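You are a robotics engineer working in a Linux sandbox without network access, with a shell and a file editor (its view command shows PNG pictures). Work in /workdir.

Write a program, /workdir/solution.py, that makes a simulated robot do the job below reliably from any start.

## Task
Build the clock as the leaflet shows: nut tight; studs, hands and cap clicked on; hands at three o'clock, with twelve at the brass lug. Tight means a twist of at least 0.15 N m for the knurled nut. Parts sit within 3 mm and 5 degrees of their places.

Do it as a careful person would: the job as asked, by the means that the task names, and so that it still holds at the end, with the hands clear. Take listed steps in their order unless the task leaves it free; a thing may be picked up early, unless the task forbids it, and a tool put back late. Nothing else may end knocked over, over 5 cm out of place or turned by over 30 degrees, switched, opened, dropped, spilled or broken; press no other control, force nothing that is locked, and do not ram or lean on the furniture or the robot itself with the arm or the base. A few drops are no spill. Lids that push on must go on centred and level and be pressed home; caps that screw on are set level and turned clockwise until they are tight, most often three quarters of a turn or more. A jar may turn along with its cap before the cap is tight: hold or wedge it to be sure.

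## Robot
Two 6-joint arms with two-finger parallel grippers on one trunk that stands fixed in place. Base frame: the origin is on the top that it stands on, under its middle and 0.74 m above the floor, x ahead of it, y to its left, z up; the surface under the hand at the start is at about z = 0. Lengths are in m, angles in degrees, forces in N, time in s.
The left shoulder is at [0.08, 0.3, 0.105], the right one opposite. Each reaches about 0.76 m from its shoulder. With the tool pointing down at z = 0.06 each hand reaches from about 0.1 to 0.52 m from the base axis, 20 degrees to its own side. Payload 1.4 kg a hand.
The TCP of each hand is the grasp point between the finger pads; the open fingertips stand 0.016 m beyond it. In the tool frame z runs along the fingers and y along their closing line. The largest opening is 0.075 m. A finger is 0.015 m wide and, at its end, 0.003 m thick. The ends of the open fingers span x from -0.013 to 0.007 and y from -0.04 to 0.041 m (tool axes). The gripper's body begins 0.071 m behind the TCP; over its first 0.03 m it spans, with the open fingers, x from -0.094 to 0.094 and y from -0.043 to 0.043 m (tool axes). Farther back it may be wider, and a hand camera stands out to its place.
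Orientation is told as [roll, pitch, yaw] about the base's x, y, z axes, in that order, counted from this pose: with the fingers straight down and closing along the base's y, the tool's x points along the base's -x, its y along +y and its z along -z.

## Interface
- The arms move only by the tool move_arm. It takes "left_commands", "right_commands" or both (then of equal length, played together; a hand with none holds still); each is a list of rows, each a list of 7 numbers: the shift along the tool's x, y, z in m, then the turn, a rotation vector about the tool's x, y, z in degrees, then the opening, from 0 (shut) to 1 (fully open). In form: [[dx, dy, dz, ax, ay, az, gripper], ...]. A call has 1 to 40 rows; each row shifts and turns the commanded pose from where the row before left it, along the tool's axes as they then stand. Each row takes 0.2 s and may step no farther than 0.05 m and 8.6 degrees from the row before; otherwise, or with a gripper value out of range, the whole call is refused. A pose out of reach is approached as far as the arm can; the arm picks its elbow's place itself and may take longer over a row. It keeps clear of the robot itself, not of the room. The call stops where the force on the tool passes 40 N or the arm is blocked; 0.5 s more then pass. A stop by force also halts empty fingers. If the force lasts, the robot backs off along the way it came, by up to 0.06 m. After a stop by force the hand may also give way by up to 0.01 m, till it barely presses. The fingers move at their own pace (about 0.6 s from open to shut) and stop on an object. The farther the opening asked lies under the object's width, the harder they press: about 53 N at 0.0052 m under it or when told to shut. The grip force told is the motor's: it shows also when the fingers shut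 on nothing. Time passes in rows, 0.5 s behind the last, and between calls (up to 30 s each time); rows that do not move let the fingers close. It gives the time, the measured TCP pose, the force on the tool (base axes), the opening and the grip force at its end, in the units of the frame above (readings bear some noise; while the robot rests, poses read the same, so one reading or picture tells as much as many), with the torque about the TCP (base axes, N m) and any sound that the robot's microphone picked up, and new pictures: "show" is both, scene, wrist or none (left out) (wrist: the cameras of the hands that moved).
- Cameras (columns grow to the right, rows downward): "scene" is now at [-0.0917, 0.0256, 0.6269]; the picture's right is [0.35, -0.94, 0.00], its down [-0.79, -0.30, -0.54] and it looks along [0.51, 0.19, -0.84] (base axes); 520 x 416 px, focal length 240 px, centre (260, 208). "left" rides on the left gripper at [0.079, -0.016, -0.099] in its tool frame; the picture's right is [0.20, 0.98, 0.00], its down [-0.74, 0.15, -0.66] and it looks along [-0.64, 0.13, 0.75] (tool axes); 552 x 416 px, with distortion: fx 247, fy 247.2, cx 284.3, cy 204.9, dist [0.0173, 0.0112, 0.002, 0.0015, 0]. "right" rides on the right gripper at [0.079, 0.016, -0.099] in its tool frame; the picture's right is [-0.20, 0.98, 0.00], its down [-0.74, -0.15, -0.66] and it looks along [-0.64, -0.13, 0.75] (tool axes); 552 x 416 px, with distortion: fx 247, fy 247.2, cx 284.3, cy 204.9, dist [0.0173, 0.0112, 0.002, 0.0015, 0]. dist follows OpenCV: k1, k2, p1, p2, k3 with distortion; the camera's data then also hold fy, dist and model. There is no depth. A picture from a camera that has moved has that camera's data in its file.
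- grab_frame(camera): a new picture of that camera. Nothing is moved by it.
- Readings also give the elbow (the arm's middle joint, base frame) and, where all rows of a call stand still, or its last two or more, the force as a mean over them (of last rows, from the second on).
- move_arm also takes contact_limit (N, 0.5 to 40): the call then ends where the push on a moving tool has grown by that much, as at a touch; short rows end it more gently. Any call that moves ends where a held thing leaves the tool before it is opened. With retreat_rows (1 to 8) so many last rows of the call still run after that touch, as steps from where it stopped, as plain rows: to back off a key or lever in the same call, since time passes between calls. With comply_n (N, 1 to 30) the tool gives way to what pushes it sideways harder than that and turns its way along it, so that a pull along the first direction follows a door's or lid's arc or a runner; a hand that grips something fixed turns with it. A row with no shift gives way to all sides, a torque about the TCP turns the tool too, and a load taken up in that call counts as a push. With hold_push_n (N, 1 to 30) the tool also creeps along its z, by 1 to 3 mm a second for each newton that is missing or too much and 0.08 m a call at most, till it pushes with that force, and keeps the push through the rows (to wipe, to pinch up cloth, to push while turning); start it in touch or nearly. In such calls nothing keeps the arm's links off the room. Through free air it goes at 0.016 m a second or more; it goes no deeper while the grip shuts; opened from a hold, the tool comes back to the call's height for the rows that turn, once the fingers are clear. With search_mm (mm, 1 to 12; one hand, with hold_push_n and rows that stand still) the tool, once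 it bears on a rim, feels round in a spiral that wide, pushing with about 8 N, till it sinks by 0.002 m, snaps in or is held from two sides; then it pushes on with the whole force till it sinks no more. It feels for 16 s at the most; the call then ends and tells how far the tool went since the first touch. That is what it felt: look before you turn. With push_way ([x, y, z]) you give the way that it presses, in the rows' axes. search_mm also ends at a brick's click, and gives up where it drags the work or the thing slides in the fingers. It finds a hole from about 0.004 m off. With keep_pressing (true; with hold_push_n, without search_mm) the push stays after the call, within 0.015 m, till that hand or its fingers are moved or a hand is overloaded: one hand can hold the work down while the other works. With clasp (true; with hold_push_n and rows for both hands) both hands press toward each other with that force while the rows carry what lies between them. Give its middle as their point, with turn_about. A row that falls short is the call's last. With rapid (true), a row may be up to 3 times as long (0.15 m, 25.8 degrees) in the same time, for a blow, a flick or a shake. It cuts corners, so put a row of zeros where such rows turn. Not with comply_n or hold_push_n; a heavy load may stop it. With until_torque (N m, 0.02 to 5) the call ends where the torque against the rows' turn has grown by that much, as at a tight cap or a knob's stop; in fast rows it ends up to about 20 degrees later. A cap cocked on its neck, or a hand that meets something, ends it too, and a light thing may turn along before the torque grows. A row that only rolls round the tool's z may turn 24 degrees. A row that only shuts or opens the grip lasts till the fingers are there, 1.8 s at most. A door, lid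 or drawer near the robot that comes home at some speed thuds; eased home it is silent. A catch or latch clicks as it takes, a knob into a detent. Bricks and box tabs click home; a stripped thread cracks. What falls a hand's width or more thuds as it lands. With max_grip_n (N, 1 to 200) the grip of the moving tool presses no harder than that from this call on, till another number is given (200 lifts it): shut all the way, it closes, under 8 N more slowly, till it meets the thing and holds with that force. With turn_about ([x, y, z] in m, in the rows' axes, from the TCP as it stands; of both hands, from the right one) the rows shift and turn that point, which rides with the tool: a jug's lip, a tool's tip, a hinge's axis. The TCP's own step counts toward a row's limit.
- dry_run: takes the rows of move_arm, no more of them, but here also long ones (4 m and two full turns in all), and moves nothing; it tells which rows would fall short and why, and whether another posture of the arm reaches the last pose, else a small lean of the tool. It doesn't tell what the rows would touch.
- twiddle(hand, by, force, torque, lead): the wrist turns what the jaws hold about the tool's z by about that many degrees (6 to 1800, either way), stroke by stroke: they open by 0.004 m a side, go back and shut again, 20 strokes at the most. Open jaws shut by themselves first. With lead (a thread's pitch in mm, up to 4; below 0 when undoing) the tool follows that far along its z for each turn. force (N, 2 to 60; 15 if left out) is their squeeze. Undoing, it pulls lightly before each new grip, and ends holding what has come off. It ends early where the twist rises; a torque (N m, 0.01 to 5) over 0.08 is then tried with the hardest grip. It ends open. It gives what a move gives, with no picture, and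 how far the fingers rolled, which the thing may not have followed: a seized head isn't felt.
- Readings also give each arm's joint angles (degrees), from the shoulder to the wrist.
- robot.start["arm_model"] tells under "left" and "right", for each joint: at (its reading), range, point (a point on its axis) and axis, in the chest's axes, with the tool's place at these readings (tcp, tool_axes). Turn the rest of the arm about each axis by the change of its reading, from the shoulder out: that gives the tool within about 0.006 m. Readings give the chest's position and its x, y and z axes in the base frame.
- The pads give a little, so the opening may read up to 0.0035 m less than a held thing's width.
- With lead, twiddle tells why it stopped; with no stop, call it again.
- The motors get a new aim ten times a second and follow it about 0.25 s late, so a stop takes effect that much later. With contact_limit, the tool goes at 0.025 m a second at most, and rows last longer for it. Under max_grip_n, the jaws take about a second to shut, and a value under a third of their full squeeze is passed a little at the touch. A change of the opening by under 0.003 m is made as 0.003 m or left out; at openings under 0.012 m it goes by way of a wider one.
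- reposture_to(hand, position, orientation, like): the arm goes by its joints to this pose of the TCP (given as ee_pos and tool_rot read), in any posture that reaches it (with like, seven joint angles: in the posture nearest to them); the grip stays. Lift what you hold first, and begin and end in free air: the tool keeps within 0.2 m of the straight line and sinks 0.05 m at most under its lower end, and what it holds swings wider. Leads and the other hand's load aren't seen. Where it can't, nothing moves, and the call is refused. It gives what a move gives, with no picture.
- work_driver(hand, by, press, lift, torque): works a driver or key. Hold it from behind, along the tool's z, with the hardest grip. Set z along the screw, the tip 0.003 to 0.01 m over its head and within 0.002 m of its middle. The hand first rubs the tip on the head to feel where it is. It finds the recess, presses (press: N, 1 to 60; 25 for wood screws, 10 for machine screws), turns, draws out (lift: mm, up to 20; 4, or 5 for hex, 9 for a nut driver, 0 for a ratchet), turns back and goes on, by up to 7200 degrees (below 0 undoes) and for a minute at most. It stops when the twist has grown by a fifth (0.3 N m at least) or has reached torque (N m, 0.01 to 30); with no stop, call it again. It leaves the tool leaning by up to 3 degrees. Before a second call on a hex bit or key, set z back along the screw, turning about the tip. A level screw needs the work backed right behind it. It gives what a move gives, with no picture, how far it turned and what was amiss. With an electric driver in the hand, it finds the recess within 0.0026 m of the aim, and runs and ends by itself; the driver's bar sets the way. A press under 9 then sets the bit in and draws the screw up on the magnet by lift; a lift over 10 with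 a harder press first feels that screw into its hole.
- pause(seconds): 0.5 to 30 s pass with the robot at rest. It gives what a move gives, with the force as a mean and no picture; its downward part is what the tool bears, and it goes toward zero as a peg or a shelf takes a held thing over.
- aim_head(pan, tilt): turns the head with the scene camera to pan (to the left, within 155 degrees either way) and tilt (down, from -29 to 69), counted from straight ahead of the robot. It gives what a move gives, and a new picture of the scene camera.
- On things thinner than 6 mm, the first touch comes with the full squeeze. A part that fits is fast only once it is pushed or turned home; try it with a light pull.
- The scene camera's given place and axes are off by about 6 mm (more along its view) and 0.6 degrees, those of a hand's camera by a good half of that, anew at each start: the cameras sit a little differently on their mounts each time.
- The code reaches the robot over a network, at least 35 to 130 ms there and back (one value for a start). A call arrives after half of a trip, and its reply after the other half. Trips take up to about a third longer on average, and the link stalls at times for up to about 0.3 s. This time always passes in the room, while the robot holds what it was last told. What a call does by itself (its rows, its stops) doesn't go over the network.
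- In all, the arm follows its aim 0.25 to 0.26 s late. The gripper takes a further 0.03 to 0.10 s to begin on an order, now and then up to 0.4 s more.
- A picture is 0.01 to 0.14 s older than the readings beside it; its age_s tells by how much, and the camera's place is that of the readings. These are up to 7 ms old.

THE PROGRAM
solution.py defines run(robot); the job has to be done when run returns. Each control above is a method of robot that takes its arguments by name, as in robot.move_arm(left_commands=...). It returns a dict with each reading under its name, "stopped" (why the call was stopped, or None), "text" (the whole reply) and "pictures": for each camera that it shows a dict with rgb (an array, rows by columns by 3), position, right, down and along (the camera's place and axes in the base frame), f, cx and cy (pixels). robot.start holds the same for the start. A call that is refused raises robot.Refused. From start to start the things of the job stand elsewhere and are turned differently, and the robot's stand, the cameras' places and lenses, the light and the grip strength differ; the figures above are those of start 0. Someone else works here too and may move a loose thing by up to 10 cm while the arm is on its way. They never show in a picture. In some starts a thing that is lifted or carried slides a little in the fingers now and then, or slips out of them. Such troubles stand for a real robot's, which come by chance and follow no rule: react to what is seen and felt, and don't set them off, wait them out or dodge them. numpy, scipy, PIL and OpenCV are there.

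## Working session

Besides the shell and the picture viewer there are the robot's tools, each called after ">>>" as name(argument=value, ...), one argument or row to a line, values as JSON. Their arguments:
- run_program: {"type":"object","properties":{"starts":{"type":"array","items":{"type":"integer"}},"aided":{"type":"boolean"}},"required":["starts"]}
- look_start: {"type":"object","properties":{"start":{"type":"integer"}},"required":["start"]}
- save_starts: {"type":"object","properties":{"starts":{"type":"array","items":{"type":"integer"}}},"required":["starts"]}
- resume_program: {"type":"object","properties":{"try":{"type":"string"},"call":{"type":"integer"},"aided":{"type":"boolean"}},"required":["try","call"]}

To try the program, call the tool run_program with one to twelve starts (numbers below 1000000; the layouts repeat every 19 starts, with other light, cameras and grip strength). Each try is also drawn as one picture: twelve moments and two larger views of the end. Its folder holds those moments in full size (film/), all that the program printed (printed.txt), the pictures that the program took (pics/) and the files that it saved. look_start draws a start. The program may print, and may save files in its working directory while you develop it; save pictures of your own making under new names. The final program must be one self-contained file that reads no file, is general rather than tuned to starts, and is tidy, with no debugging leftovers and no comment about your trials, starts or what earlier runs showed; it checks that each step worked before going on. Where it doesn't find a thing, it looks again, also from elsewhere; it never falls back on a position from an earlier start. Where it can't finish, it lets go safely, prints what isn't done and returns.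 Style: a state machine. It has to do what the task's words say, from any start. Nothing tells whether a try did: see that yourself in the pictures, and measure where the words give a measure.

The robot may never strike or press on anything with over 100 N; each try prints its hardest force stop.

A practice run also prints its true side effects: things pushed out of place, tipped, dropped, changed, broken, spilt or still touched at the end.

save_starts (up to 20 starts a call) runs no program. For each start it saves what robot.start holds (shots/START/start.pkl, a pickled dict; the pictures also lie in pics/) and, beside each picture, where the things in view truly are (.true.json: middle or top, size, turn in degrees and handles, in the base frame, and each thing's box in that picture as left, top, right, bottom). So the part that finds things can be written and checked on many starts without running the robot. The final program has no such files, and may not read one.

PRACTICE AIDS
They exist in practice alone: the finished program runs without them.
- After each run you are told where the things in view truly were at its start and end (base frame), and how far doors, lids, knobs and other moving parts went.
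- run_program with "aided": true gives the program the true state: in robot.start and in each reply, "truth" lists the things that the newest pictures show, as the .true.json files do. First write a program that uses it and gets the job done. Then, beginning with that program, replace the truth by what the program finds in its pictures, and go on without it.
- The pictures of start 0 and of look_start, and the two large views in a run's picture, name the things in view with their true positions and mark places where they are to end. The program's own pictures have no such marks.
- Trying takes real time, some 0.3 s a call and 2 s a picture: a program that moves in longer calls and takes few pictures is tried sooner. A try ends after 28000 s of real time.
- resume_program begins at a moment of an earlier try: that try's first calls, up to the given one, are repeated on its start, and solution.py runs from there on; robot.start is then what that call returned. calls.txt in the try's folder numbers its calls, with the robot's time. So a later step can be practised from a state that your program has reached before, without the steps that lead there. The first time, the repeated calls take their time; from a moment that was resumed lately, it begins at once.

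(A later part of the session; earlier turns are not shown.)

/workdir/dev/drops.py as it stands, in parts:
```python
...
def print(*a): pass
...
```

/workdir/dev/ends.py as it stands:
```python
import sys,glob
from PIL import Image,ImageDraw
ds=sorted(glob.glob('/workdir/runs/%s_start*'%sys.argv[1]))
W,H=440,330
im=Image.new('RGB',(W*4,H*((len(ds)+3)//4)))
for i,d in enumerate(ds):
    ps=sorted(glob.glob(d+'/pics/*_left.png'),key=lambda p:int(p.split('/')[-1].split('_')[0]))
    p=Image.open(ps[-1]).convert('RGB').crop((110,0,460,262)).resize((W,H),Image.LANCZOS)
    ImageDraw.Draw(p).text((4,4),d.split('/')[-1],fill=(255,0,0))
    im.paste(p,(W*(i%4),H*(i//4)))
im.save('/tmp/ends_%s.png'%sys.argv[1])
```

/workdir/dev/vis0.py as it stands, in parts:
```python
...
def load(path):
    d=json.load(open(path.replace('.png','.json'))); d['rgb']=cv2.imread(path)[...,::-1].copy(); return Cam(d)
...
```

>>> run_program(
  starts=[112,113,114,115,116,117,118,119,120,121,122,123],
)

```text
start 112: the program ran to its end; ended at 1144 s after 773 calls; force stops 0; side effects: none; picture: runs/051_start112/film.png
truly, at the start (base frame, m): clock movement middle [0.405, -0.12, 0.027], turned -138.0 degrees; poured clock face middle [0.265, 0.317, 0.034], turned -78.0 degrees; washer middle [0.317, -0.104, 0.018], turned -91.0 degrees; knurled nut middle [0.316, -0.164, 0.019], turned -91.0 degrees; hour hand middle [0.277, -0.111, 0.019], turned -91.0 degrees; minute hand middle [0.236, -0.193, 0.019], turned -1.0 degrees; long frame rail middle [0.332, 0.455, 0.011], turned 0.0 degrees; clock leaflet middle [0.608, 0.203, 0.133], turned -102.0 degrees; peg board middle [0.258, -0.163, 0.01], turned -91.0 degrees; clock case middle [0.357, 0.1, 0.021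], turned -90.0 degrees; short frame rail middle [0.332, 0.504, 0.011], turned 0.0 degrees; long frame rail middle [0.332, 0.553, 0.011], turned 0.0 degrees; short frame rail middle [0.332, 0.602, 0.011], turned 0.0 degrees
truly, at the end (base frame, m): poured clock face middle [0.336, 0.102, 0.03], turned -91.0 degrees; washer middle [0.336, 0.102, 0.035], turned 28.0 degrees; knurled nut middle [0.337, 0.102, 0.04], turned -26.0 degrees; hour stud middle [0.401, 0.1, 0.04], turned -51.0 degrees; hour stud middle [0.336, 0.038, 0.04], turned 15.0 degrees; hour stud middle [0.273, 0.103, 0.04], turned -43.0 degrees; hour stud middle [0.338, 0.166, 0.04], turned 33.0 degrees; hour hand middle [0.336, 0.085, 0.048], turned -92.0 degrees; minute hand middle [0.367, 0.101, 0.054], turned -92.0 degrees; centre cap middle [0.337, 0.102, 0.063], turned -15.0 degrees; peg board middle [0.257, -0.163, 0.01], turned -91.0 degrees; long frame rail middle [0.332, 0.553, 0.011], turned 0.0 degrees; short frame rail middle [0.332, 0.504, 0.011], turned 0.0 degrees; long frame rail middle [0.332, 0.455, 0.011], turned 0.0 degrees; short frame rail middle [0.332, 0.602, 0.011], turned 0.0 degrees; drying puck middle [0.265, 0.316, 0.015], turned -97.0 degrees
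The clock is built.

start 113: the program ran to its end; ended at 939 s after 625 calls; force stops 0; side effects: none; picture: runs/051_start113/film.png
truly, at the start (base frame, m): clock movement middle [0.394, -0.043, 0.027], turned 42.0 degrees; poured clock face middle [0.246, 0.358, 0.034], turned -64.0 degrees; washer middle [0.234, -0.012, 0.018], turned -105.0 degrees; knurled nut middle [0.218, -0.07, 0.019], turned -105.0 degrees; hour stud middle [0.085, -0.102, 0.022], turned -105.0 degrees; hour hand middle [0.194, -0.008, 0.019], turned -105.0 degrees; minute hand middle [0.133, -0.078, 0.019], turned -15.0 degrees; clock case middle [0.307, 0.15, 0.021], turned -90.0 degrees; clock leaflet middle [0.582, 0.173, 0.133], turned -94.0 degrees; long frame rail middle [0.282, 0.505, 0.011], turned 0.0 degrees; short frame rail middle [0.282, 0.554, 0.011], turned 0.0 degrees; long frame rail middle [0.282, 0.603, 0.011], turned 0.0 degrees; peg board middle [0.162, -0.054, 0.01], turned -105.0 degrees; short frame rail middle [0.282, 0.652, 0.011], turned 0.0 degrees
truly, at the end (base frame, m): poured clock face middle [0.287, 0.152, 0.03], turned -91.0 degrees; washer middle [0.287, 0.152, 0.035], turned -81.0 degrees; knurled nut middle [0.287, 0.151, 0.04], turned -81.0 degrees; hour stud middle [0.351, 0.15, 0.04], turned -54.0 degrees; hour stud middle [0.286, 0.088, 0.04], turned -67.0 degrees; hour stud middle [0.223, 0.153, 0.04], turned -167.0 degrees; hour stud middle [0.288, 0.215, 0.04], turned -114.0 degrees; hour hand middle [0.287, 0.134, 0.048], turned -92.0 degrees; minute hand middle [0.317, 0.151, 0.054], turned -91.0 degrees; centre cap middle [0.287, 0.151, 0.063], turned 9.0 degrees; long frame rail middle [0.282,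 0.505, 0.011], turned 0.0 degrees; short frame rail middle [0.282, 0.554, 0.011], turned 0.0 degrees; long frame rail middle [0.282, 0.603, 0.011], turned 0.0 degrees; short frame rail middle [0.282, 0.652, 0.011], turned 0.0 degrees; drying puck middle [0.247, 0.355, 0.015], turned -84.0 degrees; peg board middle [0.161, -0.054, 0.01], turned -105.0 degrees
Setback: the movement is not where it lay.
The clock is built.

start 114: the program ran to its end; ended at 989 s after 685 calls; force stops 0; side effects: none; picture: runs/051_start114/film.png
truly, at the start (base frame, m): clock movement middle [0.394, -0.02, 0.027], turned 31.0 degrees; poured clock face middle [0.239, 0.381, 0.034], turned -89.0 degrees; washer middle [0.23, -0.026, 0.018], turned -65.0 degrees; knurled nut middle [0.255, -0.08, 0.019], turned -65.0 degrees; hour hand middle [0.197, -0.049, 0.019], turned -65.0 degrees; minute hand middle [0.196, -0.141, 0.019], turned 25.0 degrees; clock case middle [0.307, 0.15, 0.021], turned -90.0 degrees; clock leaflet middle [0.614, 0.157, 0.133], turned -88.0 degrees; long frame rail middle [0.282, 0.505, 0.011], turned 0.0 degrees; peg board middle [0.202, -0.105, 0.01], turned -65.0 degrees; short frame rail middle [0.282, 0.554, 0.011], turned 0.0 degrees; long frame rail middle [0.282, 0.603, 0.011], turned 0.0 degrees; short frame rail middle [0.282, 0.652, 0.011], turned 0.0 degrees
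truly, at the end (base frame, m): poured clock face middle [0.287, 0.152, 0.03], turned -91.0 degrees; washer middle [0.287, 0.152, 0.035], turned -37.0 degrees; knurled nut middle [0.288, 0.152, 0.04], turned -44.0 degrees; hour stud middle [0.351, 0.15, 0.04], turned -10.0 degrees; hour stud middle [0.286, 0.087, 0.04], turned -28.0 degrees; hour stud middle [0.223, 0.152, 0.04], turned -118.0 degrees; hour stud middle [0.289, 0.215, 0.04], turned 13.0 degrees; hour hand middle [0.287, 0.135, 0.048], turned -92.0 degrees; minute hand middle [0.318, 0.151, 0.054], turned -91.0 degrees; centre cap middle [0.288, 0.152, 0.063], turned -42.0 degrees; long frame rail middle [0.282, 0.505, 0.011], turned 0.0 degrees; short frame rail middle [0.282, 0.554, 0.011], turned 0.0 degrees; long frame rail middle [0.282, 0.603, 0.011], turned 0.0 degrees; drying puck middle [0.239, 0.381, 0.015], turned -108.0 degrees; short frame rail middle [0.282, 0.652, 0.011], turned 0.0 degrees; peg board middle [0.202, -0.105, 0.01], turned -65.0 degrees
The clock is built.

start 115: the program ran to its end; ended at 969 s after 670 calls; force stops 0; side effects: none; picture: runs/051_start115/film.png
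truly, at the start (base frame, m): clock movement middle [0.462, -0.032, 0.027], turned 131.0 degrees; poured clock face middle [0.325, 0.348, 0.034], turned -82.0 degrees; washer middle [0.358, 0.006, 0.018], turned -83.0 degrees; knurled nut middle [0.365, -0.054, 0.019], turned -83.0 degrees; hour hand middle [0.319, -0.006, 0.019], turned -83.0 degrees; minute hand middle [0.289, -0.093, 0.019], turned 7.0 degrees; centre cap middle [0.372, -0.113, 0.021], turned -83.0 degrees; drying puck middle [0.325, 0.348, 0.015], turned -102.0 degrees; clock case middle [0.357, 0.15, 0.021], turned -90.0 degrees; long frame rail middle [0.332, 0.505, 0.011], turned 0.0 degrees; peg board middle [0.307, -0.06, 0.01], turned -83.0 degrees; short frame rail middle [0.332, 0.554, 0.011], turned 0.0 degrees; clock leaflet middle [0.676, 0.197, 0.133], turned -91.0 degrees; long frame rail middle [0.332, 0.603, 0.011], turned 0.0 degrees; short frame rail middle [0.332, 0.652, 0.011], turned 0.0 degrees
truly, at the end (base frame, m): poured clock face middle [0.336, 0.152, 0.03], turned -92.0 degrees; washer middle [0.336, 0.153, 0.035], turned -71.0 degrees; knurled nut middle [0.336, 0.152, 0.04], turned -45.0 degrees; hour stud middle [0.4, 0.15, 0.04], turned -47.0 degrees; hour stud middle [0.335, 0.088, 0.04], turned -59.0 degrees; hour stud middle [0.272, 0.154, 0.04], turned -23.0 degrees; hour stud middle [0.338, 0.216, 0.04], turned 71.0 degrees; hour hand middle [0.335, 0.135, 0.048], turned -92.0 degrees; minute hand middle [0.366, 0.151, 0.054], turned -91.0 degrees; centre cap middle [0.336, 0.152, 0.063], turned 1.0 degrees; long frame rail middle [0.332, 0.505, 0.011], turned 0.0 degrees; short frame rail middle [0.332, 0.554, 0.011], turned 0.0 degrees; long frame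 rail middle [0.332, 0.603, 0.011], turned 0.0 degrees; short frame rail middle [0.332, 0.652, 0.011], turned 0.0 degrees; drying puck middle [0.325, 0.348, 0.015], turned -102.0 degrees; peg board middle [0.306, -0.061, 0.01], turned -83.0 degrees
Setback: the cap is not where it lay.
The clock is built.

start 116: the program ran to its end; ended at 947 s after 643 calls; force stops 0; side effects: none; picture: runs/051_start116/film.png
truly, at the start (base frame, m): clock movement middle [0.462, -0.09, 0.027], turned -168.0 degrees; poured clock face middle [0.338, 0.364, 0.034], turned -79.0 degrees; washer middle [0.311, 0.012, 0.018], turned -97.0 degrees; knurled nut middle [0.304, -0.048, 0.019], turned -97.0 degrees; hour stud middle [0.193, 0.033, 0.022], turned -97.0 degrees; hour stud middle [0.187, -0.011, 0.022], turned -97.0 degrees; hour stud middle [0.182, -0.055, 0.022], turned -97.0 degrees; hour stud middle [0.176, -0.098, 0.022], turned -97.0 degrees; hour hand middle [0.27, 0.01, 0.019], turned -97.0 degrees; minute hand middle [0.22, -0.068, 0.019], turned -7.0 degrees; drying puck middle [0.338, 0.364, 0.015], turned -99.0 degrees; clock case middle [0.357, 0.15, 0.021], turned -90.0 degrees; clock leaflet middle [0.621, 0.205, 0.133], turned -81.0 degrees; long frame rail middle [0.332, 0.505, 0.011], turned 0.0 degrees; short frame rail middle [0.332, 0.554, 0.011], turned 0.0 degrees; peg board middle [0.245, -0.04, 0.01], turned -97.0 degrees
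truly, at the end (base frame, m): poured clock face middle [0.337, 0.152, 0.03], turned -91.0 degrees; washer middle [0.337, 0.152, 0.035], turned -79.0 degrees; knurled nut middle [0.337, 0.152, 0.04], turned -35.0 degrees; hour stud middle [0.401, 0.15, 0.04], turned -57.0 degrees; hour stud middle [0.335, 0.088, 0.04], turned -66.0 degrees; hour stud middle [0.273, 0.153, 0.04], turned -59.0 degrees; hour stud middle [0.338, 0.216, 0.04], turned -39.0 degrees; hour hand middle [0.337, 0.135, 0.048], turned -92.0 degrees; minute hand middle [0.367, 0.151, 0.054], turned -92.0 degrees; centre cap middle [0.337, 0.152, 0.063], turned -23.0 degrees; short frame rail middle [0.332, 0.554, 0.011], turned 0.0 degrees; long frame rail middle [0.332, 0.505, 0.011], turned 0.0 degrees; long frame rail middle [0.332, 0.603, 0.011], turned 0.0 degrees; short frame rail middle [0.332, 0.652, 0.011], turned 0.0 degrees; drying puck middle [0.338, 0.364, 0.015], turned -99.0 degrees; peg board middle [0.245, -0.04, 0.01], turned -97.0 degrees
Setback: the movement is not to be found.
The clock is built.

start 117: the program ran to its end; ended at 1145 s after 816 calls; force stops 0; side effects: none; picture: runs/051_start117/film.png
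truly, at the start (base frame, m): clock movement middle [0.494, 0.043, 0.027], turned -174.0 degrees; poured clock face middle [0.22, 0.31, 0.034], turned -79.0 degrees; washer middle [0.462, -0.066, 0.018], turned -92.0 degrees; knurled nut middle [0.459, -0.126, 0.019], turned -92.0 degrees; hour stud middle [0.337, -0.187, 0.022], turned -92.0 degrees; hour hand middle [0.421, -0.071, 0.019], turned -92.0 degrees; minute hand middle [0.378, -0.153, 0.019], turned -2.0 degrees; centre cap middle [0.457, -0.186, 0.021], turned -92.0 degrees; long frame rail middle [0.332, 0.455, 0.011], turned 0.0 degrees; peg board middle [0.401, -0.124, 0.01], turned -92.0 degrees; clock case middle [0.357, 0.1, 0.021], turned -90.0 degrees; short frame rail middle [0.332, 0.504, 0.011], turned 0.0 degrees; long frame rail middle [0.332, 0.553, 0.011], turned 0.0 degrees; short frame rail middle [0.332, 0.602, 0.011], turned 0.0 degrees; clock leaflet middle [0.649, 0.026, 0.133], turned -91.0 degrees
truly, at the end (base frame, m): poured clock face middle [0.336, 0.102, 0.03], turned -91.0 degrees; washer middle [0.336, 0.103, 0.035], turned 58.0 degrees; knurled nut middle [0.337, 0.102, 0.04], turned -115.0 degrees; hour stud middle [0.401, 0.1, 0.04], turned 5.0 degrees; hour stud middle [0.336, 0.038, 0.04], turned -51.0 degrees; hour stud middle [0.273, 0.103, 0.04], turned -47.0 degrees; hour stud middle [0.338, 0.166, 0.04], turned -23.0 degrees; hour hand middle [0.336, 0.085, 0.048], turned -92.0 degrees; minute hand middle [0.367, 0.101, 0.054], turned -91.0 degrees; centre cap middle [0.337, 0.102, 0.063], turned -58.0 degrees; long frame rail middle [0.332, 0.553, 0.011], turned 0.0 degrees; short frame rail middle [0.332, 0.504, 0.011], turned 0.0 degrees; short frame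 rail middle [0.332, 0.602, 0.011], turned 0.0 degrees; long frame rail middle [0.332, 0.455, 0.011], turned 0.0 degrees; drying puck middle [0.219, 0.31, 0.015], turned -99.0 degrees; peg board middle [0.401, -0.124, 0.01], turned -92.0 degrees
The clock is built.

start 118: the program ran to its end; ended at 945 s after 606 calls; force stops 0; side effects: none; picture: runs/051_start118/film.png
truly, at the start (base frame, m): clock movement middle [0.384, -0.111, 0.027], turned -22.0 degrees; poured clock face middle [0.326, 0.346, 0.034], turned -90.0 degrees; washer middle [0.261, -0.038, 0.018], turned -119.0 degrees; knurled nut middle [0.231, -0.091, 0.019], turned -119.0 degrees; hour stud middle [0.095, -0.09, 0.022], turned -119.0 degrees; hour hand middle [0.222, -0.025, 0.019], turned -119.0 degrees; minute hand middle [0.147, -0.078, 0.019], turned -29.0 degrees; drying puck middle [0.326, 0.346, 0.015], turned -110.0 degrees; clock case middle [0.357, 0.15, 0.021], turned -90.0 degrees; long frame rail middle [0.332, 0.505, 0.011], turned 0.0 degrees; clock leaflet middle [0.623, 0.175, 0.133], turned -74.0 degrees; short frame rail middle [0.332, 0.554, 0.011], turned 0.0 degrees; long frame rail middle [0.332, 0.603, 0.011], turned 0.0 degrees; peg board middle [0.18, -0.062, 0.01], turned -119.0 degrees; short frame rail middle [0.332, 0.652, 0.011], turned 0.0 degrees
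truly, at the end (base frame, m): clock movement middle [0.333, 0.152, 0.037], turned -92.0 degrees; poured clock face middle [0.338, 0.152, 0.03], turned -91.0 degrees; washer middle [0.337, 0.152, 0.035], turned -97.0 degrees; knurled nut middle [0.337, 0.152, 0.04], turned -173.0 degrees; hour stud middle [0.401, 0.15, 0.04], turned -72.0 degrees; hour stud middle [0.336, 0.087, 0.04], turned -80.0 degrees; hour stud middle [0.273, 0.153, 0.04], turned -71.0 degrees; hour stud middle [0.338, 0.215, 0.04], turned -140.0 degrees; hour hand middle [0.337, 0.135, 0.048], turned -91.0 degrees; minute hand middle [0.132, 0.225, 0.002], turned -37.0 degrees; long frame rail middle [0.332, 0.505, 0.011], turned 0.0 degrees; short frame rail middle [0.332, 0.554, 0.011], turned 0.0 degrees; long frame rail middle [0.332, 0.603, 0.011], turned 0.0 degrees; short frame rail middle [0.332, 0.652, 0.011], turned 0.0 degrees; drying puck middle [0.326, 0.346, 0.015], turned -110.0 degrees; peg board middle [0.18, -0.062, 0.01], turned -119.0 degrees
Setback: the minute hand is not where it lay.
Setback: the left hand cannot reach the place.
Setback: the left hand cannot reach the place.
Setback: the left hand cannot reach the place.
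Setback: the left hand cannot reach the place.
Setback: the left hand cannot reach the place.
Setback: the left hand cannot reach the place.
Setback: the left hand cannot reach the place.
Setback: the left hand cannot reach the place.
Not fitted: minute hand, cap.
What went wrong: the minute hand is not where it lay; the left hand cannot reach the place.

start 119: the program ran to its end; ended at 1026 s after 729 calls; force stops 0; side effects: none; picture: runs/051_start119/film.png
truly, at the start (base frame, m): clock movement middle [0.492, -0.046, 0.027], turned 103.0 degrees; poured clock face middle [0.242, 0.386, 0.034], turned -89.0 degrees; washer middle [0.312, 0.004, 0.018], turned -100.0 degrees; knurled nut middle [0.302, -0.055, 0.019], turned -100.0 degrees; hour hand middle [0.272, 0.004, 0.019], turned -100.0 degrees; minute hand middle [0.218, -0.071, 0.019], turned -10.0 degrees; clock case middle [0.357, 0.15, 0.021], turned -90.0 degrees; long frame rail middle [0.332, 0.505, 0.011], turned 0.0 degrees; clock leaflet middle [0.659, 0.202, 0.133], turned -88.0 degrees; short frame rail middle [0.332, 0.554, 0.011], turned 0.0 degrees; peg board middle [0.244, -0.045, 0.01], turned -100.0 degrees; long frame rail middle [0.332, 0.603, 0.011], turned 0.0 degrees; short frame rail middle [0.332, 0.652, 0.011], turned 0.0 degrees
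truly, at the end (base frame, m): poured clock face middle [0.337, 0.152, 0.03], turned -91.0 degrees; washer middle [0.337, 0.152, 0.035], turned -80.0 degrees; knurled nut middle [0.337, 0.152, 0.04], turned -76.0 degrees; hour stud middle [0.401, 0.15, 0.04], turned -59.0 degrees; hour stud middle [0.336, 0.087, 0.04], turned -69.0 degrees; hour stud middle [0.273, 0.153, 0.04], turned -62.0 degrees; hour stud middle [0.339, 0.215, 0.04], turned -43.0 degrees; hour hand middle [0.336, 0.135, 0.048], turned -92.0 degrees; minute hand middle [0.367, 0.151, 0.054], turned -90.0 degrees; centre cap middle [0.337, 0.152, 0.063], turned 39.0 degrees; drying puck middle [0.242, 0.385, 0.015], turned -109.0 degrees; long frame rail middle [0.332, 0.505, 0.011], turned 0.0 degrees; short frame rail middle [0.332, 0.554, 0.011], turned 0.0 degrees; long frame rail middle [0.332, 0.603, 0.011], turned 0.0 degrees; short frame rail middle [0.332, 0.652, 0.011], turned 0.0 degrees; peg board middle [0.244, -0.045, 0.01], turned -100.0 degrees
Setback: the hour hand does not go on.
The clock is built.

start 120: the program ran to its end; ended at 1002 s after 682 calls; force stops 0; side effects: none; picture: runs/051_start120/film.png
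truly, at the start (base frame, m): clock movement middle [0.467, -0.094, 0.027], turned -7.0 degrees; poured clock face middle [0.386, 0.338, 0.034], turned -80.0 degrees; washer middle [0.274, -0.035, 0.018], turned -82.0 degrees; knurled nut middle [0.282, -0.095, 0.019], turned -82.0 degrees; hour stud middle [0.172, -0.176, 0.022], turned -82.0 degrees; hour hand middle [0.235, -0.047, 0.019], turned -82.0 degrees; minute hand middle [0.207, -0.135, 0.019], turned 8.0 degrees; drying puck middle [0.386, 0.338, 0.015], turned -100.0 degrees; clock case middle [0.357, 0.15, 0.021], turned -90.0 degrees; long frame rail middle [0.332, 0.505, 0.011], turned 0.0 degrees; short frame rail middle [0.332, 0.554, 0.011], turned 0.0 degrees; peg board middle [0.224, -0.102, 0.01], turned -82.0 degrees; clock leaflet middle [0.617, 0.073, 0.133], turned -90.0 degrees; long frame rail middle [0.332, 0.603, 0.011], turned 0.0 degrees; short frame rail middle [0.332, 0.652, 0.011], turned 0.0 degrees
truly, at the end (base frame, m): poured clock face middle [0.337, 0.152, 0.03], turned -92.0 degrees; washer middle [0.336, 0.152, 0.035], turned -36.0 degrees; knurled nut middle [0.336, 0.152, 0.04], turned -3.0 degrees; hour stud middle [0.4, 0.15, 0.04], turned -32.0 degrees; hour stud middle [0.335, 0.088, 0.04], turned -45.0 degrees; hour stud middle [0.272, 0.153, 0.04], turned -100.0 degrees; hour stud middle [0.338, 0.216, 0.04], turned -14.0 degrees; hour hand middle [0.336, 0.135, 0.048], turned -91.0 degrees; minute hand middle [0.366, 0.151, 0.054], turned -91.0 degrees; centre cap middle [0.336, 0.152, 0.063], turned -40.0 degrees; short frame rail middle [0.332, 0.554, 0.011], turned 0.0 degrees; long frame rail middle [0.332, 0.505, 0.011], turned 0.0 degrees; long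 frame rail middle [0.332, 0.603, 0.011], turned 0.0 degrees; short frame rail middle [0.332, 0.652, 0.011], turned 0.0 degrees; peg board middle [0.223, -0.102, 0.01], turned -82.0 degrees; drying puck middle [0.385, 0.333, 0.015], turned -98.0 degrees
The clock is built.

start 121: the program ran to its end; ended at 1171 s after 807 calls; force stops 0; side effects: none; picture: runs/051_start121/film.png
truly, at the start (base frame, m): clock movement middle [0.408, -0.195, 0.027], turned -5.0 degrees; poured clock face middle [0.22, 0.245, 0.034], turned -78.0 degrees; washer middle [0.314, -0.177, 0.018], turned -117.0 degrees; knurled nut middle [0.287, -0.231, 0.019], turned -117.0 degrees; hour hand middle [0.275, -0.166, 0.019], turned -117.0 degrees; minute hand middle [0.202, -0.222, 0.019], turned -27.0 degrees; long frame rail middle [0.282, 0.405, 0.011], turned 0.0 degrees; clock leaflet middle [0.529, 0.122, 0.133], turned -90.0 degrees; peg board middle [0.235, -0.205, 0.01], turned -117.0 degrees; short frame rail middle [0.282, 0.454, 0.011], turned 0.0 degrees; long frame rail middle [0.282, 0.503, 0.011], turned 0.0 degrees; clock case middle [0.307, 0.05, 0.021], turned -90.0 degrees; short frame rail middle [0.282, 0.552, 0.011], turned 0.0 degrees
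truly, at the end (base frame, m): poured clock face middle [0.287, 0.051, 0.03], turned -91.0 degrees; washer middle [0.287, 0.051, 0.035], turned -49.0 degrees; knurled nut middle [0.288, 0.051, 0.04], turned -34.0 degrees; hour stud middle [0.287, -0.013, 0.04], turned 9.0 degrees; hour stud middle [0.224, 0.052, 0.04], turned -29.0 degrees; hour stud middle [0.289, 0.115, 0.04], turned 12.0 degrees; hour hand middle [0.287, 0.034, 0.048], turned -91.0 degrees; minute hand middle [0.318, 0.05, 0.054], turned -91.0 degrees; centre cap middle [0.288, 0.051, 0.063], turned -25.0 degrees; peg board middle [0.234, -0.205, 0.01], turned -116.0 degrees; short frame rail middle [0.282, 0.552, 0.011], turned 0.0 degrees; long frame rail middle [0.282, 0.503, 0.011], turned 0.0 degrees; short frame rail middle [0.282, 0.454, 0.011], turned 0.0 degrees; long frame rail middle [0.282, 0.405, 0.011], turned 0.0 degrees; back board middle [0.282, 0.73, 0.016], turned -90.0 degrees; drying puck middle [0.22, 0.245, 0.015], turned -98.0 degrees
The clock is built.

start 122: the program ran to its end; ended at 980 s after 663 calls; force stops 0; side effects: none; picture: runs/051_start122/film.png
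truly, at the start (base frame, m): clock movement middle [0.478, -0.108, 0.027], turned -165.0 degrees; poured clock face middle [0.219, 0.314, 0.034], turned -91.0 degrees; washer middle [0.316, -0.089, 0.018], turned -96.0 degrees; knurled nut middle [0.31, -0.149, 0.019], turned -96.0 degrees; hour hand middle [0.276, -0.092, 0.019], turned -96.0 degrees; minute hand middle [0.227, -0.17, 0.019], turned -6.0 degrees; clock leaflet middle [0.569, 0.187, 0.133], turned -102.0 degrees; long frame rail middle [0.282, 0.455, 0.011], turned 0.0 degrees; peg board middle [0.252, -0.142, 0.01], turned -96.0 degrees; clock case middle [0.307, 0.1, 0.021], turned -90.0 degrees; short frame rail middle [0.282, 0.504, 0.011], turned 0.0 degrees; long frame rail middle [0.282, 0.553, 0.011], turned 0.0 degrees; short frame rail middle [0.282, 0.602, 0.011], turned 0.0 degrees
truly, at the end (base frame, m): poured clock face middle [0.287, 0.102, 0.03], turned -91.0 degrees; washer middle [0.286, 0.102, 0.035], turned -173.0 degrees; knurled nut middle [0.287, 0.102, 0.04], turned -57.0 degrees; hour stud middle [0.351, 0.1, 0.04], turned -60.0 degrees; hour stud middle [0.286, 0.037, 0.04], turned -42.0 degrees; hour stud middle [0.223, 0.102, 0.04], turned 32.0 degrees; hour stud middle [0.289, 0.165, 0.04], turned 16.0 degrees; hour hand middle [0.287, 0.085, 0.048], turned -91.0 degrees; minute hand middle [0.317, 0.101, 0.054], turned -91.0 degrees; centre cap middle [0.287, 0.102, 0.063], turned -22.0 degrees; long frame rail middle [0.282, 0.553, 0.011], turned 0.0 degrees; short frame rail middle [0.282, 0.504, 0.011], turned 0.0 degrees; long frame rail middle [0.282, 0.455, 0.011], turned 0.0 degrees; short frame rail middle [0.282, 0.602, 0.011], turned 0.0 degrees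; peg board middle [0.251, -0.142, 0.01], turned -97.0 degrees; drying puck middle [0.219, 0.311, 0.015], turned -110.0 degrees
The clock is built.

start 123: the program ran to its end; ended at 952 s after 667 calls; force stops 0; side effects: none; picture: runs/051_start123/film.png
truly, at the start (base frame, m): clock movement middle [0.305, -0.196, 0.027], turned -59.0 degrees; poured clock face middle [0.317, 0.363, 0.034], turned -100.0 degrees; washer middle [0.417, 0.023, 0.018], turned -86.0 degrees; knurled nut middle [0.421, -0.036, 0.019], turned -86.0 degrees; hour stud middle [0.306, -0.11, 0.022], turned -86.0 degrees; hour hand middle [0.378, 0.014, 0.019], turned -86.0 degrees; minute hand middle [0.343, -0.072, 0.019], turned 4.0 degrees; centre cap middle [0.425, -0.096, 0.021], turned -86.0 degrees; drying puck middle [0.317, 0.363, 0.015], turned -120.0 degrees; clock case middle [0.357, 0.15, 0.021], turned -90.0 degrees; long frame rail middle [0.332, 0.505, 0.011], turned 0.0 degrees; clock leaflet middle [0.651, 0.251, 0.133], turned -98.0 degrees; peg board middle [0.363, -0.04, 0.01], turned -86.0 degrees; short frame rail middle [0.332, 0.554, 0.011], turned 0.0 degrees; long frame rail middle [0.332, 0.603, 0.011], turned 0.0 degrees; short frame rail middle [0.332, 0.652, 0.011], turned 0.0 degrees
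truly, at the end (base frame, m): poured clock face middle [0.337, 0.152, 0.03], turned -91.0 degrees; washer middle [0.337, 0.152, 0.035], turned -137.0 degrees; knurled nut middle [0.338, 0.152, 0.04], turned -3.0 degrees; hour stud middle [0.401, 0.15, 0.04], turned -60.0 degrees; hour stud middle [0.336, 0.087, 0.04], turned -69.0 degrees; hour stud middle [0.273, 0.152, 0.04], turned -19.0 degrees; hour stud middle [0.339, 0.215, 0.04], turned 62.0 degrees; hour hand middle [0.337, 0.135, 0.048], turned -92.0 degrees; minute hand middle [0.367, 0.151, 0.054], turned -91.0 degrees; centre cap middle [0.338, 0.152, 0.063], turned -19.0 degrees; long frame rail middle [0.332, 0.505, 0.011], turned 0.0 degrees; short frame rail middle [0.332, 0.554, 0.011], turned 0.0 degrees; long frame rail middle [0.332, 0.603, 0.011], turned 0.0 degrees; short frame rail middle [0.332, 0.652, 0.011], turned 0.0 degrees; drying puck middle [0.317, 0.363, 0.015], turned -120.0 degrees; peg board middle [0.363, -0.04, 0.01], turned -86.0 degrees
The clock is built.
```

```bash
cd /workdir && python dev/ends.py 051; ls runs/051_start118 runs/051_start118/pics | tail -60; wc -l runs/051_start118/calls.txt; sed -n '500,606p' runs/051_start118/calls.txt | cut -c1-220
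```

```text
509_left.json
509_left.png
518_left.json
518_left.png
524_left.json
524_left.png
527_left.json
527_left.png
531_left.json
531_left.png
537_left.json
537_left.png
542_left.json
542_left.png
546_left.json
546_left.png
554_left.json
554_left.png
557_right.json
557_right.png
565_right.json
565_right.png
570_right.json
570_right.png
573_right.json
573_right.png
587_left.json
587_left.png
593_left.json
593_left.png
595_left.json
595_left.png
601_left.json
601_left.png
603_left.json
603_left.png
609_left.json
609_left.png
611_left.json
611_left.png
618_left.json
618_left.png
620_left.json
620_left.png
626_left.json
626_left.png
628_left.json
628_left.png
635_left.json
635_left.png
637_left.json
637_left.png
643_left.json
643_left.png
645_left.json
645_left.png
651_left.json
651_left.png
653_left.json
653_left.png
606 runs/051_start118/calls.txt
500 725.6 s move_arm
501 726.8 s move_arm
502 727.8 s move_arm
503 729.1 s move_arm
504 730.1 s move_arm
505 731.0 s move_arm
506 731.1 s grab_frame
507 738.2 s move_arm
508 742.0 s move_arm
509 742.1 s grab_frame
510 743.3 s move_arm
511 745.2 s move_arm
512 746.0 s move_arm
513 746.8 s move_arm
514 747.5 s move_arm
515 748.3 s move_arm
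516 748.3 s grab_frame
517 749.4 s move_arm
518 750.2 s move_arm
519 751.0 s move_arm
520 751.7 s move_arm
521 751.8 s grab_frame
522 754.1 s move_arm
523 755.3 s move_arm
524 755.4 s grab_frame
525 756.6 s move_arm
526 761.4 s move_arm
527 762.7 s move_arm
528 763.5 s move_arm
529 764.3 s move_arm
530 765.0 s move_arm
531 765.8 s move_arm
532 766.5 s move_arm
533 767.3 s move_arm
534 768.7 s move_arm
535 769.8 s move_arm
536 775.2 s move_arm
537 781.3 s move_arm
538 781.3 s grab_frame
539 782.1 s move_arm
540 783.5 s move_arm
541 784.6 s move_arm
542 790.3 s move_arm
543 790.3 s grab_frame
544 794.0 s move_arm
545 794.2 s grab_frame
546 801.6 s move_arm
547 802.4 s move_arm
548 803.8 s move_arm
549 804.9 s move_arm
550 811.2 s move_arm
551 811.2 s grab_frame
552 813.1 s move_arm
553 813.2 s grab_frame
554 820.4 s move_arm
555 821.2 s move_arm
556 822.5 s move_arm
557 823.7 s move_arm
558 829.7 s move_arm
559 829.8 s grab_frame
560 831.7 s move_arm
561 831.8 s grab_frame
562 839.0 s move_arm
563 839.8 s move_arm
564 841.1 s move_arm
565 842.3 s move_arm
566 848.5 s move_arm
567 848.6 s grab_frame
568 850.5 s move_arm
569 850.6 s grab_frame
570 857.9 s move_arm
571 858.6 s move_arm
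572 860.0 s move_arm
573 861.1 s move_arm
574 867.4 s move_arm
575 867.4 s grab_frame
576 869.4 s move_arm
577 869.4 s grab_frame
578 876.7 s move_arm
579 877.4 s move_arm
580 878.8 s move_arm
581 880.0 s move_arm
582 886.0 s move_arm
583 886.0 s grab_frame
584 888.0 s move_arm
585 888.0 s grab_frame
586 895.3 s move_arm
587 896.0 s move_arm
588 897.2 s move_arm
589 898.4 s move_arm
590 904.6 s move_arm
591 904.7 s grab_frame
592 906.8 s move_arm
593 906.9 s grab_frame
594 914.2 s move_arm
595 914.9 s move_arm
596 916.3 s move_arm
597 917.4 s move_arm
598 923.7 s move_arm
599 923.8 s grab_frame
600 925.9 s move_arm
601 926.0 s grab_frame
602 933.2 s move_arm
603 934.0 s move_arm
604 935.3 s move_arm
605 936.5 s move_arm
606 944.5 s move_arm
```

View /workdir/runs/051_start118/film.png

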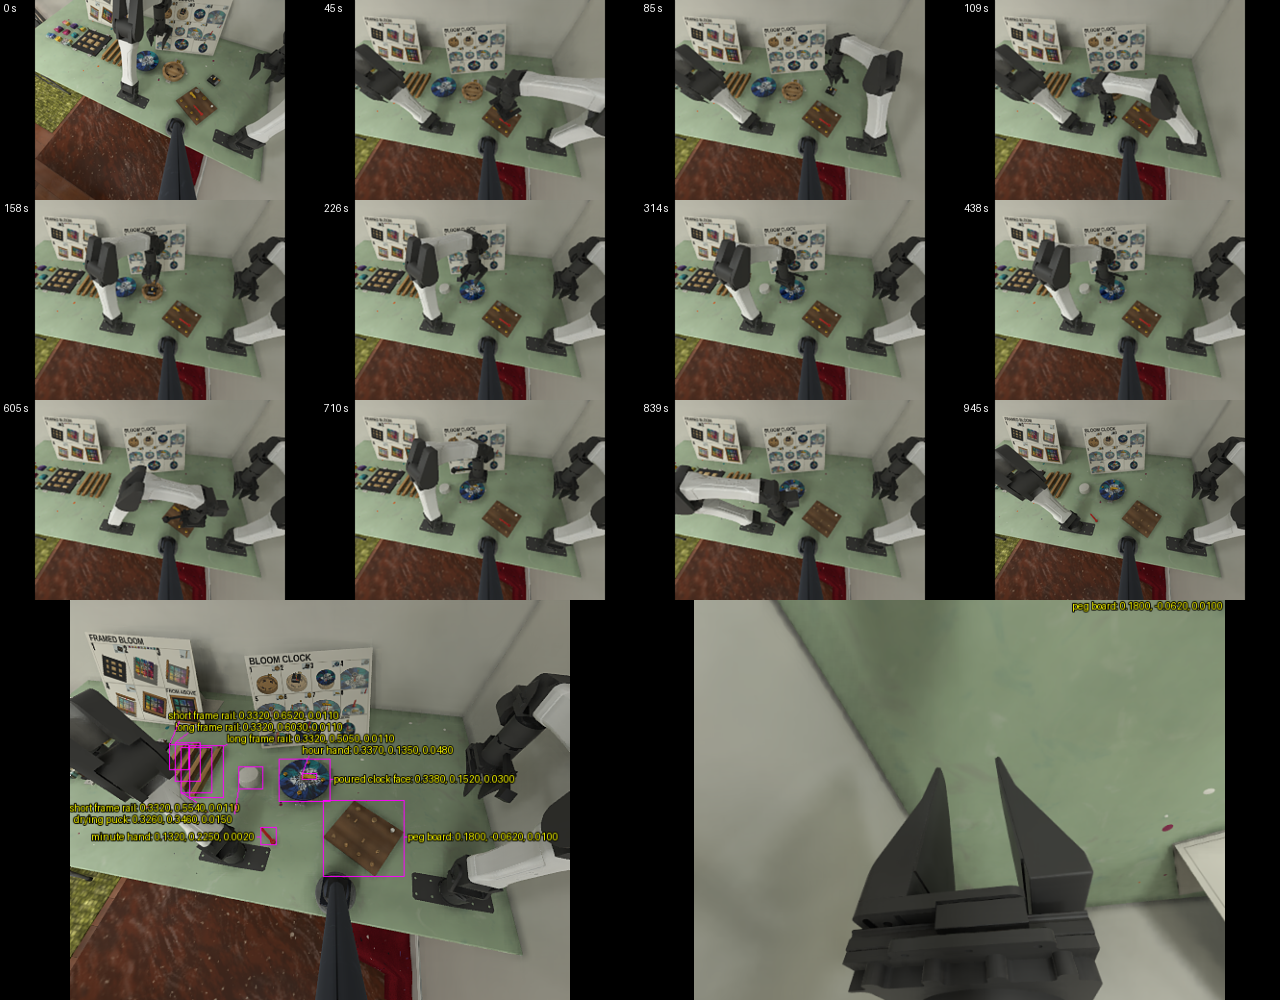

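```bash
cd /workdir && python - <<'EOF'
import cv2,numpy as np,json
fs=['557_right','565_right','570_right','573_right','587_left','593_left','595_left','601_left','603_left']
ims=[]
for f in fs:
    im=cv2.imread('runs/051_start118/pics/%s.png'%f); cv2.putText(im,f,(5,20),0,0.6,(0,255,255),2); ims.append(im)
    j=json.load(open('runs/051_start118/pics/%s.json'%f)); print(f,{k:j[k] for k in j if k in('position','along')})
cv2.imwrite('/tmp/m.png',np.vstack([np.hstack(ims[i:i+3]) for i in (0,3,6)]))
EOF
```

```text
557_right {'position': [0.0798, -0.1642, 0.1746], 'along': [0.4169, 0.4681, -0.7792]}
565_right {'position': [0.0768, -0.1646, 0.1275], 'along': [0.4141, 0.4749, -0.7765]}
570_right {'position': [0.074, -0.1655, 0.1386], 'along': [0.4224, 0.4719, -0.7738]}
573_right {'position': [0.0741, -0.166, 0.1376], 'along': [0.4212, 0.4722, -0.7743]}
587_left {'position': [0.1091, 0.0547, 0.1516], 'along': [0.2862, 0.5685, -0.7713]}
593_left {'position': [0.0867, 0.1956, 0.2426], 'along': [0.4168, -0.5063, -0.755]}
595_left {'position': [0.0167, 0.1822, 0.1763], 'along': [0.6591, 0.0494, -0.7504]}
601_left {'position': [0.0258, 0.2398, 0.2365], 'along': [0.6589, -0.254, -0.708]}
603_left {'position': [0.0221, 0.2069, 0.1991], 'along': [0.6678, -0.0251, -0.744]}
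```

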